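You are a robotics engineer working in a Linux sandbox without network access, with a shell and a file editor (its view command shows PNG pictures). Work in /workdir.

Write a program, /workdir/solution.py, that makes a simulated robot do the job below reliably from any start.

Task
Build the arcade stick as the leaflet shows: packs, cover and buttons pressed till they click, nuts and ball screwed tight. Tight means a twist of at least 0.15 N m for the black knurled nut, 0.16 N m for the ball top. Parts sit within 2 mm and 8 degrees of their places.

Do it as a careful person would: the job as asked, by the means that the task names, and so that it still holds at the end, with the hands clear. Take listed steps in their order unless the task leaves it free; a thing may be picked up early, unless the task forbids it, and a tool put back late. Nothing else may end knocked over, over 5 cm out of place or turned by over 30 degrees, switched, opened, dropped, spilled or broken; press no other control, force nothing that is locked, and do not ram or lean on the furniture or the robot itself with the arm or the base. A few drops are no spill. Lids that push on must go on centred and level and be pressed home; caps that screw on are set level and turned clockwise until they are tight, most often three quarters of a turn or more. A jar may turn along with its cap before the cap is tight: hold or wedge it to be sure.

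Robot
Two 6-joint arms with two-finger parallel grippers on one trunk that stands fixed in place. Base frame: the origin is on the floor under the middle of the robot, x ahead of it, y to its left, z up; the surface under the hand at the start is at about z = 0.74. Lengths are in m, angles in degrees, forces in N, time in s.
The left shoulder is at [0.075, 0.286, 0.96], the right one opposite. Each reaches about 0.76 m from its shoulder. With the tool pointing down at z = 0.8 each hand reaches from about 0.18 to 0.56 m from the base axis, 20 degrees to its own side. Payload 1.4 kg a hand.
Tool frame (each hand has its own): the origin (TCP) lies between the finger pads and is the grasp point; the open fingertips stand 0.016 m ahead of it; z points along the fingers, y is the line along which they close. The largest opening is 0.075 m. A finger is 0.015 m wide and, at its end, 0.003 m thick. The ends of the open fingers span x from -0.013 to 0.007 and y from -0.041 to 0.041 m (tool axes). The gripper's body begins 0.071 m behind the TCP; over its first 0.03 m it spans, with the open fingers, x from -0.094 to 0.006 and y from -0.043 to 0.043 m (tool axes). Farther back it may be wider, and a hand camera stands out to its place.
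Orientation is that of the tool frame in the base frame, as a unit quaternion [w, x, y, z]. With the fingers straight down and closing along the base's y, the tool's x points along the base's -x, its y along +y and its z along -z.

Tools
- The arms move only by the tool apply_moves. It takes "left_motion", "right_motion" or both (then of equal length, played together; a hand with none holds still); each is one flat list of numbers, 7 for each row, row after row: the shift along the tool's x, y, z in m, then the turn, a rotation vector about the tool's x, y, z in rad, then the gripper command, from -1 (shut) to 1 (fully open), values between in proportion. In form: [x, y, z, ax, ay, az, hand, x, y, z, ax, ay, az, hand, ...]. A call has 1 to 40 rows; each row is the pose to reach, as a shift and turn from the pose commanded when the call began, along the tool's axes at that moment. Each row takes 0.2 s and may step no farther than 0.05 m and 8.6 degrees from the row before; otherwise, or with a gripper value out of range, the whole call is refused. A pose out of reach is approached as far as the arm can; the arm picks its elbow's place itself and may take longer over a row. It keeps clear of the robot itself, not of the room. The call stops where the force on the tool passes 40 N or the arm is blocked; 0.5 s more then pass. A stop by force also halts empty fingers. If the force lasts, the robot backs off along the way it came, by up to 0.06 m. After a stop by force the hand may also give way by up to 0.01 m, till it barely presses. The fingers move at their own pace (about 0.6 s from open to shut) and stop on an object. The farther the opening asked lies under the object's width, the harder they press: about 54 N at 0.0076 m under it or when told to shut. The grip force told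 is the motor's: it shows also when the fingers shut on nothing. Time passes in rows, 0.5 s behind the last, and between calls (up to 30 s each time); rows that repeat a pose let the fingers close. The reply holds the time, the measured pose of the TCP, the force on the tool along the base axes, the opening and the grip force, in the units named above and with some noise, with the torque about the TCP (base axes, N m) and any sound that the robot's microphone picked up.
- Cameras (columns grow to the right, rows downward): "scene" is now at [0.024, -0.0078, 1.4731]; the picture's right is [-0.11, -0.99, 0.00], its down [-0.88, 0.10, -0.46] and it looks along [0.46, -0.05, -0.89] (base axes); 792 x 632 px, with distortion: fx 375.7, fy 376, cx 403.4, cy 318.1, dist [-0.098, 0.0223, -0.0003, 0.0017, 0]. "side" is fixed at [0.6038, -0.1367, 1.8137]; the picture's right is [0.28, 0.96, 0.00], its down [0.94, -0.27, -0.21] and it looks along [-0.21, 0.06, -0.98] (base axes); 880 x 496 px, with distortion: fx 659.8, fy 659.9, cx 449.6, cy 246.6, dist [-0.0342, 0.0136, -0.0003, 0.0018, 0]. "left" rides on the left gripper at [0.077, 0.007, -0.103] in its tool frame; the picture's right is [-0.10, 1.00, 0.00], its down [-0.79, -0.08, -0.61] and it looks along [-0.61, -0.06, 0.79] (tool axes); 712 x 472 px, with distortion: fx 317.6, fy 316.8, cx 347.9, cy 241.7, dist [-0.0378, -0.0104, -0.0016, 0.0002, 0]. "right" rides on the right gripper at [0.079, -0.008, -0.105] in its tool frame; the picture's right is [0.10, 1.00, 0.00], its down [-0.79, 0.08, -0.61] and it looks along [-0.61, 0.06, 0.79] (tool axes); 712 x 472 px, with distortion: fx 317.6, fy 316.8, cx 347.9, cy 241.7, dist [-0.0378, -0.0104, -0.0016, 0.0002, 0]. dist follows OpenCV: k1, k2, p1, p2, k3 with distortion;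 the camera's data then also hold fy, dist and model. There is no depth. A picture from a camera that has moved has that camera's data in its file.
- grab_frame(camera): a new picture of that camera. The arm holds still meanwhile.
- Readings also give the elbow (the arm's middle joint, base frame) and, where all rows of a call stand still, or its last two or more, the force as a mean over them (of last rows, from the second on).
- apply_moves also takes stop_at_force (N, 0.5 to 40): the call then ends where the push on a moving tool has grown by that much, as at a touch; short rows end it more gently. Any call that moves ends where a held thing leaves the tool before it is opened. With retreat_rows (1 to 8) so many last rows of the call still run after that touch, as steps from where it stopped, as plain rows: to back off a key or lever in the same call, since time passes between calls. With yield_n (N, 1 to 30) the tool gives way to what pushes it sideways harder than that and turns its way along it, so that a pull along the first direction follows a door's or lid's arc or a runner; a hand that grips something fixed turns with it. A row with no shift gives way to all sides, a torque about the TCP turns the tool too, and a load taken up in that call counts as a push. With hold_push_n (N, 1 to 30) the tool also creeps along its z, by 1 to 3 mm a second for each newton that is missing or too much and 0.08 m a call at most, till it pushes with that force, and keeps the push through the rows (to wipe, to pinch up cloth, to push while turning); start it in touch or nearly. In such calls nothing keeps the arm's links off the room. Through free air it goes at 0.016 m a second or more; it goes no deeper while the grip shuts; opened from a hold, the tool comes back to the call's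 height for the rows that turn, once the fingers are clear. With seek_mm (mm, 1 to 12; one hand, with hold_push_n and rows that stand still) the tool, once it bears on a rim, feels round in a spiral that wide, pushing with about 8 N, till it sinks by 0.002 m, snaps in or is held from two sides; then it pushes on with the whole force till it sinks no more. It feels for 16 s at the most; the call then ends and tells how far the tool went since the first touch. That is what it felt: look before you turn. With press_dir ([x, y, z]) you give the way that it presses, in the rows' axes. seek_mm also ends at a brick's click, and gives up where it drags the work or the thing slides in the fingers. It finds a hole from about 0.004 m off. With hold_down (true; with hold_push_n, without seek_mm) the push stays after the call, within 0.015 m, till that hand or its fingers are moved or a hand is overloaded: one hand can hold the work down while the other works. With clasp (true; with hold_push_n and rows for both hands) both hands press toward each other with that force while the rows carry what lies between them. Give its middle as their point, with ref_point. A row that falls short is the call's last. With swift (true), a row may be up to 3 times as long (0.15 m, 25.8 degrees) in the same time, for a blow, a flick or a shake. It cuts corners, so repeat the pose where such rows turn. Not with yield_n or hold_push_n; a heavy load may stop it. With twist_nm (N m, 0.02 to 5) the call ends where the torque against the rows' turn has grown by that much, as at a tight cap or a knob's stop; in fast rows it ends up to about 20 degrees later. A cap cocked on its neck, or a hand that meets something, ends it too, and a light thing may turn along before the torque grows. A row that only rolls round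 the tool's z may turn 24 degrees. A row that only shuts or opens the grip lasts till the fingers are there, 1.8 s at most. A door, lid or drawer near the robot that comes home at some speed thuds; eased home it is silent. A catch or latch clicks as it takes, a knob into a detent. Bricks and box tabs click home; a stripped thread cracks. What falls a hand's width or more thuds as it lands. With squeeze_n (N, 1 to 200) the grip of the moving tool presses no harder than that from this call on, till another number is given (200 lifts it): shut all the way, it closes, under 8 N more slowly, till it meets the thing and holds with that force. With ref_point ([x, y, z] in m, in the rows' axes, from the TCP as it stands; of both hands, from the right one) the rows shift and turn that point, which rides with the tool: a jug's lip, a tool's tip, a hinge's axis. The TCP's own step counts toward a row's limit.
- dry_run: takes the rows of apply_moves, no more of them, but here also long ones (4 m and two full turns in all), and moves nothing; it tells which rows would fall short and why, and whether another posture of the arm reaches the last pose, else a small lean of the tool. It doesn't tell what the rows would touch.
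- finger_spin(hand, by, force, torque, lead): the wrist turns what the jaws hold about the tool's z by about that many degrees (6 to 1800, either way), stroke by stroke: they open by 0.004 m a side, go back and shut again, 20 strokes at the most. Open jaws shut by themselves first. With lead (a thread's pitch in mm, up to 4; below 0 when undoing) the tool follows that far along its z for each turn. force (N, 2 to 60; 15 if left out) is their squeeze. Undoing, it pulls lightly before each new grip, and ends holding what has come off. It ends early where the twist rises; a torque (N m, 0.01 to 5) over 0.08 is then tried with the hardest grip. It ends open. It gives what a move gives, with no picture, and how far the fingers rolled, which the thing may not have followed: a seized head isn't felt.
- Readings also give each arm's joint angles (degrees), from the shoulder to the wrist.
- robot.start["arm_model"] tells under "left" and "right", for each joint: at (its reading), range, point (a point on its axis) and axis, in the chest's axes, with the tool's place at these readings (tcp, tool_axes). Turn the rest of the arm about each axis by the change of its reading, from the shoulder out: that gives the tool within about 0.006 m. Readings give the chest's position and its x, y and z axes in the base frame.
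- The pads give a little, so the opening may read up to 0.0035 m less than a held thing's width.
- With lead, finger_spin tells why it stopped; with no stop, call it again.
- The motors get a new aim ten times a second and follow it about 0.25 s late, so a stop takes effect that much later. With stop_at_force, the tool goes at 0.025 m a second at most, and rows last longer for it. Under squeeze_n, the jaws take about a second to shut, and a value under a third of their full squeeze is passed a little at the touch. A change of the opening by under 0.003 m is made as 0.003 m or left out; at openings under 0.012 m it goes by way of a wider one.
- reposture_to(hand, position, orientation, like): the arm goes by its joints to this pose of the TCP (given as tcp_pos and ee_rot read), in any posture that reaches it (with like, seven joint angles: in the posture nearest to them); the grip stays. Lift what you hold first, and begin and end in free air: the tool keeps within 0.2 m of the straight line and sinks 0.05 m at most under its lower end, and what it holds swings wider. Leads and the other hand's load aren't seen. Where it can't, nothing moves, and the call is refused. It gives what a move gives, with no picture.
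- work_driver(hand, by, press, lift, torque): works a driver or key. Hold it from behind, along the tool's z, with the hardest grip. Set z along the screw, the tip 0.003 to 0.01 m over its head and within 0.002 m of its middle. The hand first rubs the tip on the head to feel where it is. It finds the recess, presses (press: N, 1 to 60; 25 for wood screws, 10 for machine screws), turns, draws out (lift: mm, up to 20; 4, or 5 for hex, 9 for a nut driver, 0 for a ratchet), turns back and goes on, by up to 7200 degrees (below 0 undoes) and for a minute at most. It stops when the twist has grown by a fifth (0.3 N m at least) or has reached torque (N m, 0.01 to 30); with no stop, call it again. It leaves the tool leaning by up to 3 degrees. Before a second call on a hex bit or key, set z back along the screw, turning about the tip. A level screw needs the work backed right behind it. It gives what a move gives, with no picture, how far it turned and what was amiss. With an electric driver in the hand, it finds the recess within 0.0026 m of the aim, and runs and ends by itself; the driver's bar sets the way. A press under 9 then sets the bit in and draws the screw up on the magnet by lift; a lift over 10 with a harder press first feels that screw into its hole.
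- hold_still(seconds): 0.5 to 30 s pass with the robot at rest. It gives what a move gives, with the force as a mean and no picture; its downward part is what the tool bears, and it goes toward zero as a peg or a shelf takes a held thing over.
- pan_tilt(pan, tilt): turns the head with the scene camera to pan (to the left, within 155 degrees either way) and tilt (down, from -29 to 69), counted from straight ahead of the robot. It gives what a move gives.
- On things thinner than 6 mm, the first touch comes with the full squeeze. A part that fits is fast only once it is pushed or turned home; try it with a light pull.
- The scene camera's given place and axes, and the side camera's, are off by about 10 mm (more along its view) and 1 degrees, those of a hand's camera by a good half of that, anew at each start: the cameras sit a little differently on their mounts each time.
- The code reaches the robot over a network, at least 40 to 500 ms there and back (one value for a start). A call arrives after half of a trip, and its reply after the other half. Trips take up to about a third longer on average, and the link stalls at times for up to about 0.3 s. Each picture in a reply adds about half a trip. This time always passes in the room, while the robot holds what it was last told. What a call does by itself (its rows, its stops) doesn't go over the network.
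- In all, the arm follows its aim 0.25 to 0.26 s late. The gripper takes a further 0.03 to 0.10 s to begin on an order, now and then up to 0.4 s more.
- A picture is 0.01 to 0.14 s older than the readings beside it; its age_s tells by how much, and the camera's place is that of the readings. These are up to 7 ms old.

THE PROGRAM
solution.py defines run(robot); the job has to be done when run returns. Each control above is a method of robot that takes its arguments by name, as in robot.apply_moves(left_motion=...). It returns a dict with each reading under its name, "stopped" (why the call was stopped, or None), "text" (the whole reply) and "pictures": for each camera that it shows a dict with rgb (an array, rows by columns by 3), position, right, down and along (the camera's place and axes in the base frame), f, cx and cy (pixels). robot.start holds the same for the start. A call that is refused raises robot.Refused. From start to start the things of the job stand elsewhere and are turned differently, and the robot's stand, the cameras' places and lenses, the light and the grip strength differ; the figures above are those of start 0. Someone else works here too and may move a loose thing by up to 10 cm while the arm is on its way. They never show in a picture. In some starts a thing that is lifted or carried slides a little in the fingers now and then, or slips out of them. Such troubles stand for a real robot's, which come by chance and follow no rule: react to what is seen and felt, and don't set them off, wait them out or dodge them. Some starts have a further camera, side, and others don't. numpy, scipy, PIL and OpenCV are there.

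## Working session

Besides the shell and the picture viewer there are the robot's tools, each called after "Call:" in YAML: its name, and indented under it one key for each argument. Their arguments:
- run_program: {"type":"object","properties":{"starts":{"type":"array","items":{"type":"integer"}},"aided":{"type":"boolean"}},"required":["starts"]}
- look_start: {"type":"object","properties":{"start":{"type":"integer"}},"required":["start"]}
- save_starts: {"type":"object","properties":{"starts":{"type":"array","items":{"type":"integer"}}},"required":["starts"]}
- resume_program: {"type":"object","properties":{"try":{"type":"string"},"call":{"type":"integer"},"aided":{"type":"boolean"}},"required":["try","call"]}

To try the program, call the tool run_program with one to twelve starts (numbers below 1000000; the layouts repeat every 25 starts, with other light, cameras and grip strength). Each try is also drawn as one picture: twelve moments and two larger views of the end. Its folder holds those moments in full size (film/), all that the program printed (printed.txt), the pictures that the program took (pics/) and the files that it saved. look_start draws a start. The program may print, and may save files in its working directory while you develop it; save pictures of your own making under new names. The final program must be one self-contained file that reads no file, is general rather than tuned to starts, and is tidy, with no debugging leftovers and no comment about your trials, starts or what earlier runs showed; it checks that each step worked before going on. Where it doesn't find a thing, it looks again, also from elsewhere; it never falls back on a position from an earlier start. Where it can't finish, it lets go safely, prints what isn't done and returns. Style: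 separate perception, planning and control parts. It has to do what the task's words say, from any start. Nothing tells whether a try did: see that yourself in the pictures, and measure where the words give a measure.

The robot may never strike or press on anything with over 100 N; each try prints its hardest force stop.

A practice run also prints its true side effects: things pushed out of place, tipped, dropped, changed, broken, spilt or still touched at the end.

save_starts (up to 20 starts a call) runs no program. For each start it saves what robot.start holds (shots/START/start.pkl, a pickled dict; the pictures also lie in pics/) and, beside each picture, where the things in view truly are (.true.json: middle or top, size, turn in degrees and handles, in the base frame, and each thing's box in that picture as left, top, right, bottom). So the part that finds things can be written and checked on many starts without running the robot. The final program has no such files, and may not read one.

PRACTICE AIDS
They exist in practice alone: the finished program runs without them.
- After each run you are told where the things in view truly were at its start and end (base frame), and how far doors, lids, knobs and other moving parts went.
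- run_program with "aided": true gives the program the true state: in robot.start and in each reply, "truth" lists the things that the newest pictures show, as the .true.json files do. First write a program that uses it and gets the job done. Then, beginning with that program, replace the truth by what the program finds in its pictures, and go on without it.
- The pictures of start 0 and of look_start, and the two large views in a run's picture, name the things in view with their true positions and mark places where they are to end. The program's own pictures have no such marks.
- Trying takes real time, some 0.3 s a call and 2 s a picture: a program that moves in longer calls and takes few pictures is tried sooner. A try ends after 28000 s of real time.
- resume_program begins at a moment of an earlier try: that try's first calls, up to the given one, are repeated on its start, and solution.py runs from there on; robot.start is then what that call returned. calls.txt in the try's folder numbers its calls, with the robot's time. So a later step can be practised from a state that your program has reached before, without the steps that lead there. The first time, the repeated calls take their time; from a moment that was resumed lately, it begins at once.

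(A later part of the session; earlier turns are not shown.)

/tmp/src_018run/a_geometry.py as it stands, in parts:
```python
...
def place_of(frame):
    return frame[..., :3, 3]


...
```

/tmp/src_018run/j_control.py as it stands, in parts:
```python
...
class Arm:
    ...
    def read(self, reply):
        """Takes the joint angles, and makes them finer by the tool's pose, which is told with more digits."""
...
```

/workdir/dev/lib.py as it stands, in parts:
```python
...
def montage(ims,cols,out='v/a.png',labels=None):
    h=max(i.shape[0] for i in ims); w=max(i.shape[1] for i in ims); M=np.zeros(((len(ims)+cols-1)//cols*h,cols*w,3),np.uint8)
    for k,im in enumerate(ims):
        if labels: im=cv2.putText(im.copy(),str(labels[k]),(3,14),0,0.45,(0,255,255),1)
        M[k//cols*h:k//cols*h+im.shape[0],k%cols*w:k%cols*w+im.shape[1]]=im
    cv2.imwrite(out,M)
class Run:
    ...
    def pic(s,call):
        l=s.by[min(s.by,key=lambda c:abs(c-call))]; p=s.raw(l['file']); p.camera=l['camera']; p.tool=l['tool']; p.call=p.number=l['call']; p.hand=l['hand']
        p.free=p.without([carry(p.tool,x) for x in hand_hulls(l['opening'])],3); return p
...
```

```bash
cd /workdir; awk '/===== 5 /{f=1} /===== 6 /{f=0} f' runs/018_start373/say.txt | cut -c1-200 | head -60; cat dev/lib.py
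```

```text
190 398s ===== 5 knurled nut cpu 28
192 401s identify knurled nut -> knurled nut views 1 rivals 0 score 1.22 tilt 42 slant 17 [-0.34  0.14 -0.21] [239.21 203.5  749.21]
195 412s identify knurled nut -> knurled nut views 2 rivals 0 score 0.52 tilt 42 slant 40 [ 0.14  1.32 -0.03] [239.35 204.82 749.18]
195 412s MISHAP no hand can take the knurled nut
197 417s ===== 5 knurled nut cpu 32
202 429s identify knurled nut -> knurled nut views 1 rivals 4 score 1.01 tilt 42 slant 17 [-0.46 -1.74 -0.01] [238.89 203.08 749.17]
205 440s identify knurled nut -> knurled nut views 2 rivals 0 score 0.73 tilt 42 slant 40 [0.33 1.65 0.38] [239.22 204.72 749.55]
205 440s MISHAP no hand can take the knurled nut
207 444s ===== 5 knurled nut cpu 35
213 458s case [424.67 119.48 788.81] support 0.76
215 464s identify knurled nut -> knurled nut views 1 rivals 0 score 1.05 tilt 42 slant 17 [ 0.78 -1.02  2.03] [239.18 203.23 749.03]
215 464s identify white button -> white button views 1 rivals 0 score 1.24 tilt 0 slant 43 [-1.92 -0.94  0.23] [287.82 127.26 762.73]
218 475s identify knurled nut -> knurled nut views 2 rivals 0 score 0.75 tilt 42 slant 40 [-0.5   1.68  0.32] [238.69 204.91 749.34]
218 475s MISHAP no hand can take the knurled nut
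220 479s ===== 5 knurled nut cpu 40
225 491s identify knurled nut -> knurled nut views 1 rivals 0 score 1.06 tilt 42 slant 17 [ 0.24 -1.86 -0.24] [238.93 203.05 749.1 ]
228 502s identify knurled nut -> knurled nut views 2 rivals 0 score 0.70 tilt 42 slant 39 [0.52 1.55 0.41] [239.45 204.59 749.51]
228 502s MISHAP no hand can take the knurled nut
230 506s ===== 5 knurled nut cpu 42
235 518s identify knurled nut -> knurled nut views 1 rivals 3 score 1.00 tilt 42 slant 16 [-0.39 -1.38 -0.37] [239.06 203.21 749.14]
238 529s identify knurled nut -> knurled nut views 2 rivals 0 score 0.74 tilt 43 slant 40 [0.25 0.97 0.47] [239.31 204.18 749.61]
238 529s MISHAP no hand can take the knurled nut
240 533s GAVE UP carry_out
import glob,pickle,time,sys,json
for f in sorted(glob.glob('/workdir/src/[a-h]_*.py')): exec(compile(open(f).read(),f,'exec'))
NOTES=[]
def note(tag,**kw): NOTES.append(dict(tag=tag,**kw))
PU=np.array([MM]*3+[DEG]*3); LOUD=[0]
def say(*a):
    if LOUD[0]: print(*a)
np.set_printoptions(precision=2,suppress=True,linewidth=190)
def quaternion_pose(place,w): return pose(Rotation.from_quat(np.roll(w,-1)).as_matrix(),place)
def overlay(pic,items,centre=None,half=60,sc=4,free=None):
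    c=pic.project(place_of(items[0][1]) if centre is None else centre); x0,y0=np.round(c).astype(int)-half
    im=(255*(pic.rgb/255.)**.7).astype(np.uint8)
    if free is not None: im=np.where(free[...,None]>0,im,im//2+np.uint8([0,0,60]))
    im=cv2.warpAffine(im[...,::-1].copy(),np.array([[sc,0,-x0*sc],[0,sc,-y0*sc]],float),(int(2*half*sc),)*2,flags=cv2.INTER_CUBIC)
    for sh,fr in items:
        e,_,px,ac=pic.edge_lines(sh,fr)
        for u,k in zip(px,e['sort']): cv2.circle(im,tuple(np.round((u-[x0,y0])*sc).astype(int).tolist()),1,(255,0,255) if k==MARK else (255,255,0),-1)
    return im
def montage(ims,cols,out='v/a.png',labels=None):
    h=max(i.shape[0] for i in ims); w=max(i.shape[1] for i in ims); M=np.zeros(((len(ims)+cols-1)//cols*h,cols*w,3),np.uint8)
    for k,im in enumerate(ims):
        if labels: im=cv2.putText(im.copy(),str(labels[k]),(3,14),0,0.45,(0,255,255),1)
        M[k//cols*h:k//cols*h+im.shape[0],k%cols*w:k%cols*w+im.shape[1]]=im
    cv2.imwrite(out,M)
class Run:
    def __init__(s,d):
        s.d=d if '/' in d else glob.glob('/workdir/runs/'+d+'*')[0]; s.L=pickle.load(open(s.d+'/log.pkl','rb'))
        s.files=sorted((f for f in glob.glob(s.d+'/pics/*.png') if not f.split('/')[-1].startswith('000')),key=lambda f:int(f.split('/')[-1].split('_')[0]))
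        s.looks=[l for l in s.L if l['tag'] in('look','extra')]; s.truths={l['call']:l['truth'] for l in s.L if l['tag']=='truth'}; hf=[f for f in s.files if 'scene' not in f and 'side' not in f]
        for l,f in zip(s.looks,hf): l['file']=f
        s.looks=[l for l in s.looks if l['tag']=='look']; s.by={l['call']:l for l in s.looks}; s.scenes=[f for f in s.files if 'scene' in f]
    def raw(s,f):
        j=json.load(open(f[:-4]+'.json')); j['rgb']=cv2.imread(f)[...,::-1]; return Picture(j)
    def pic(s,call):
        l=s.by[min(s.by,key=lambda c:abs(c-call))]; p=s.raw(l['file']); p.camera=l['camera']; p.tool=l['tool']; p.call=p.number=l['call']; p.hand=l['hand']
        p.free=p.without([carry(p.tool,x) for x in hand_hulls(l['opening'])],3); return p
    def fit(s,call): return [l for l in s.L if l['tag']=='fit' and l['call']==call][-1]
KINDS={k.name:k for k in (BATTERY,ENCODER,COVER,LEVER,NUT,SLEEVE,WASHER,BALL,*BUTTONS.values())}
TR=pickle.load(open('/workdir/dev/truth.pkl','rb'))
NAMES={'lever':LEVER,'sleeve':SLEEVE,'washer':WASHER,'battery':BATTERY,'encoder':ENCODER,'cover':COVER,'nut':NUT,'ball':BALL,**{c+' button':k for c,k in BUTTONS.items()}}
def kind_of(n): return [k for s,k in NAMES.items() if s in n][0]
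DATA=sorted(glob.glob('/workdir/runs/01[124]_start*'))
def dataset(d):
    r=Run(d); r.s=int(d.split('start')[-1])%25; r.W=W=World(); C=[l for l in r.L if l["tag"]=="case"][0]["case"]; W.set_bench(C); T=TR[r.s]
    w=[t for t in T if 'washer' in t['name']][0]['centre']; M=W.case@inverse(shift(w[0]+.066,w[1]-.255,CASE_TOP))
    r.truth=[(kind_of(t['name']),carry(M,np.array(t['centre'])),t) for t in T]
    r.scene=p=r.raw(r.scenes[0]); g=search_case(p,p.free,W.case,.04,[0]); f=fit_pose(CASE_FACE,[(p,p.free)],g,belief(15,1),reaches=(3,2,2)); p.camera=W.case@inverse(f.frame)@p.camera; r.leaflet=find_leaflet(p,C); W.leaflet=r.leaflet
    return r
def to_mine(r):
    W=[l for l in r.L if l['tag']=='case'][0]['case']; s=int(r.d.split('start')[-1])%25; w=[t for t in TR[s] if 'washer' in t['name']][0]['centre']
    return W@inverse(shift(w[0]+.066,w[1]-.255,CASE_TOP))
MOVED={'350':283,'354':594,'355':214,'356':163}
```

```bash
cd /workdir; cat > /tmp/a.py <<'E'
exec(open('dev/lib.py').read())
ims=[];lab=[]
for s,c in ((368,664),(368,687),(371,746),(371,765)):
    r=Run('018_start%d'%s); p=r.pic(c); ims.append(p.rgb[...,::-1].copy()); lab.append('%d %d'%(s,c))
    l=[l for l in r.L if l['tag']=='play' and l['call']==c+1][0]
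    print(s,c,l['hand'],l['joints'],l['aims'][-1]); print([x for x in l['text'].split('\n') if x.startswith(l['hand'])])
    print('case',place_of([l for l in r.L if l["tag"]=="case"][0]["case"]), 'tool', p.tool)
montage(ims,2,labels=lab)
E
python3 /tmp/a.py; ls runs/018_start368/film
```

```text
368 664 right [ 5.36 62.24 78.76 59.16 49.9  53.93] [ 5.28 62.87 78.72 58.32 50.23 53.78  0.04]
['right_tcp_pos: [0.4145, -0.1318, 0.7719]', 'right_ee_rot: [-0.31, 0.435, 0.818, 0.212]', 'right_wrist_force: [-3.5, -0.5, 1.8]', 'right_ft_torque: [-0.09, -0.2, -0.05]', 'right_gripper_width: 0.0425', 'right_grasp_force: 0.0', 'right_joint angles: [5.4, 62.2, 0.0, 78.8, 59.2, 49.9, 53.9]', 'right_elbow: [0.312, -0.2759, 1.0829]', "right joints allow a turn about the tool's z of: [60.0, -180.0]"]
case [0.4 0.1 0.8] tool [[-0.37  0.85 -0.37  0.43]
 [ 0.59  0.52  0.61 -0.15]
 [ 0.72  0.   -0.7   0.81]
 [ 0.    0.    0.    1.  ]]
368 687 right [ 5.23 62.93 77.63 60.51 49.   53.11] [ 5.27 63.74 77.88 59.13 49.42 53.17  0.04]
['right_tcp_pos: [0.4151, -0.1313, 0.7739]', 'right_ee_rot: [-0.317, 0.432, 0.815, 0.217]', 'right_wrist_force: [-0.7, 0.3, 2.9]', 'right_ft_torque: [-0.28, -0.15, -0.04]', 'right_gripper_width: 0.0432', 'right_grasp_force: 0.6', 'right_joint angles: [5.2, 62.9, 0.0, 77.6, 60.5, 49.0, 53.1]', 'right_elbow: [0.3138, -0.2768, 1.0802]', "right joints allow a turn about the tool's z of: [60.0, -180.0]"]
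case [0.4 0.1 0.8] tool [[-0.35  0.86 -0.37  0.43]
 [ 0.58  0.51  0.63 -0.15]
 [ 0.73  0.   -0.68  0.81]
 [ 0.    0.    0.    1.  ]]
371 746 left [ -5.7   44.06 119.8   22.42  40.41  81.69] [ -5.48  45.02 119.77  20.97  41.41  81.82   0.04]
['left_tcp_pos: [0.3806, 0.1764, 0.784]', 'left_ee_rot: [0.297, 0.643, -0.64, 0.299]', 'left_wrist_force: [-1.4, 0.8, 4.8]', 'left_ft_torque: [0.56, -0.16, 0.27]', 'left_gripper_width: 0.0418', 'left_grasp_force: 0.0', 'left_joint angles: [-5.7, 44.1, 0.0, 119.8, 22.4, 40.4, 81.7]', 'left_elbow: [0.263, 0.32, 1.15]', "left joints allow a turn about the tool's z of: [210.0, -30.0]"]
case [ 0.51 -0.04  0.8 ] tool [[-0.02 -1.    0.01  0.39]
 [-0.69  0.01 -0.72  0.17]
 [ 0.72 -0.02 -0.69  0.81]
 [ 0.    0.    0.    1.  ]]
371 765 left [ -5.31  43.55 120.28  21.2   41.61  82.82] [ -5.16  44.38 120.33  20.36  42.3   82.66   0.04]
['left_tcp_pos: [0.3818, 0.1759, 0.782]', 'left_ee_rot: [0.287, 0.647, -0.642, 0.294]', 'left_wrist_force: [0.1, 0.8, 2.4]', 'left_ft_torque: [0.32, 0.1, 0.02]', 'left_gripper_width: 0.0431', 'left_grasp_force: 0.4', 'left_joint angles: [-5.3, 43.6, 0.0, 120.3, 21.2, 41.6, 82.8]', 'left_elbow: [0.261, 0.3191, 1.1509]', "left joints allow a turn about the tool's z of: [210.0, -30.0]"]
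case [ 0.51 -0.04  0.8 ] tool [[ 0.01 -1.    0.02  0.39]
 [-0.69 -0.02 -0.72  0.18]
 [ 0.72 -0.01 -0.69  0.81]
 [ 0.    0.    0.    1.  ]]
00_0s.png
01_49s.png
02_105s.png
03_160s.png
04_258s.png
05_407s.png
06_631s.png
07_827s.png
08_1029s.png
09_1207s.png
10_1486s.png
11_1798s.png
```

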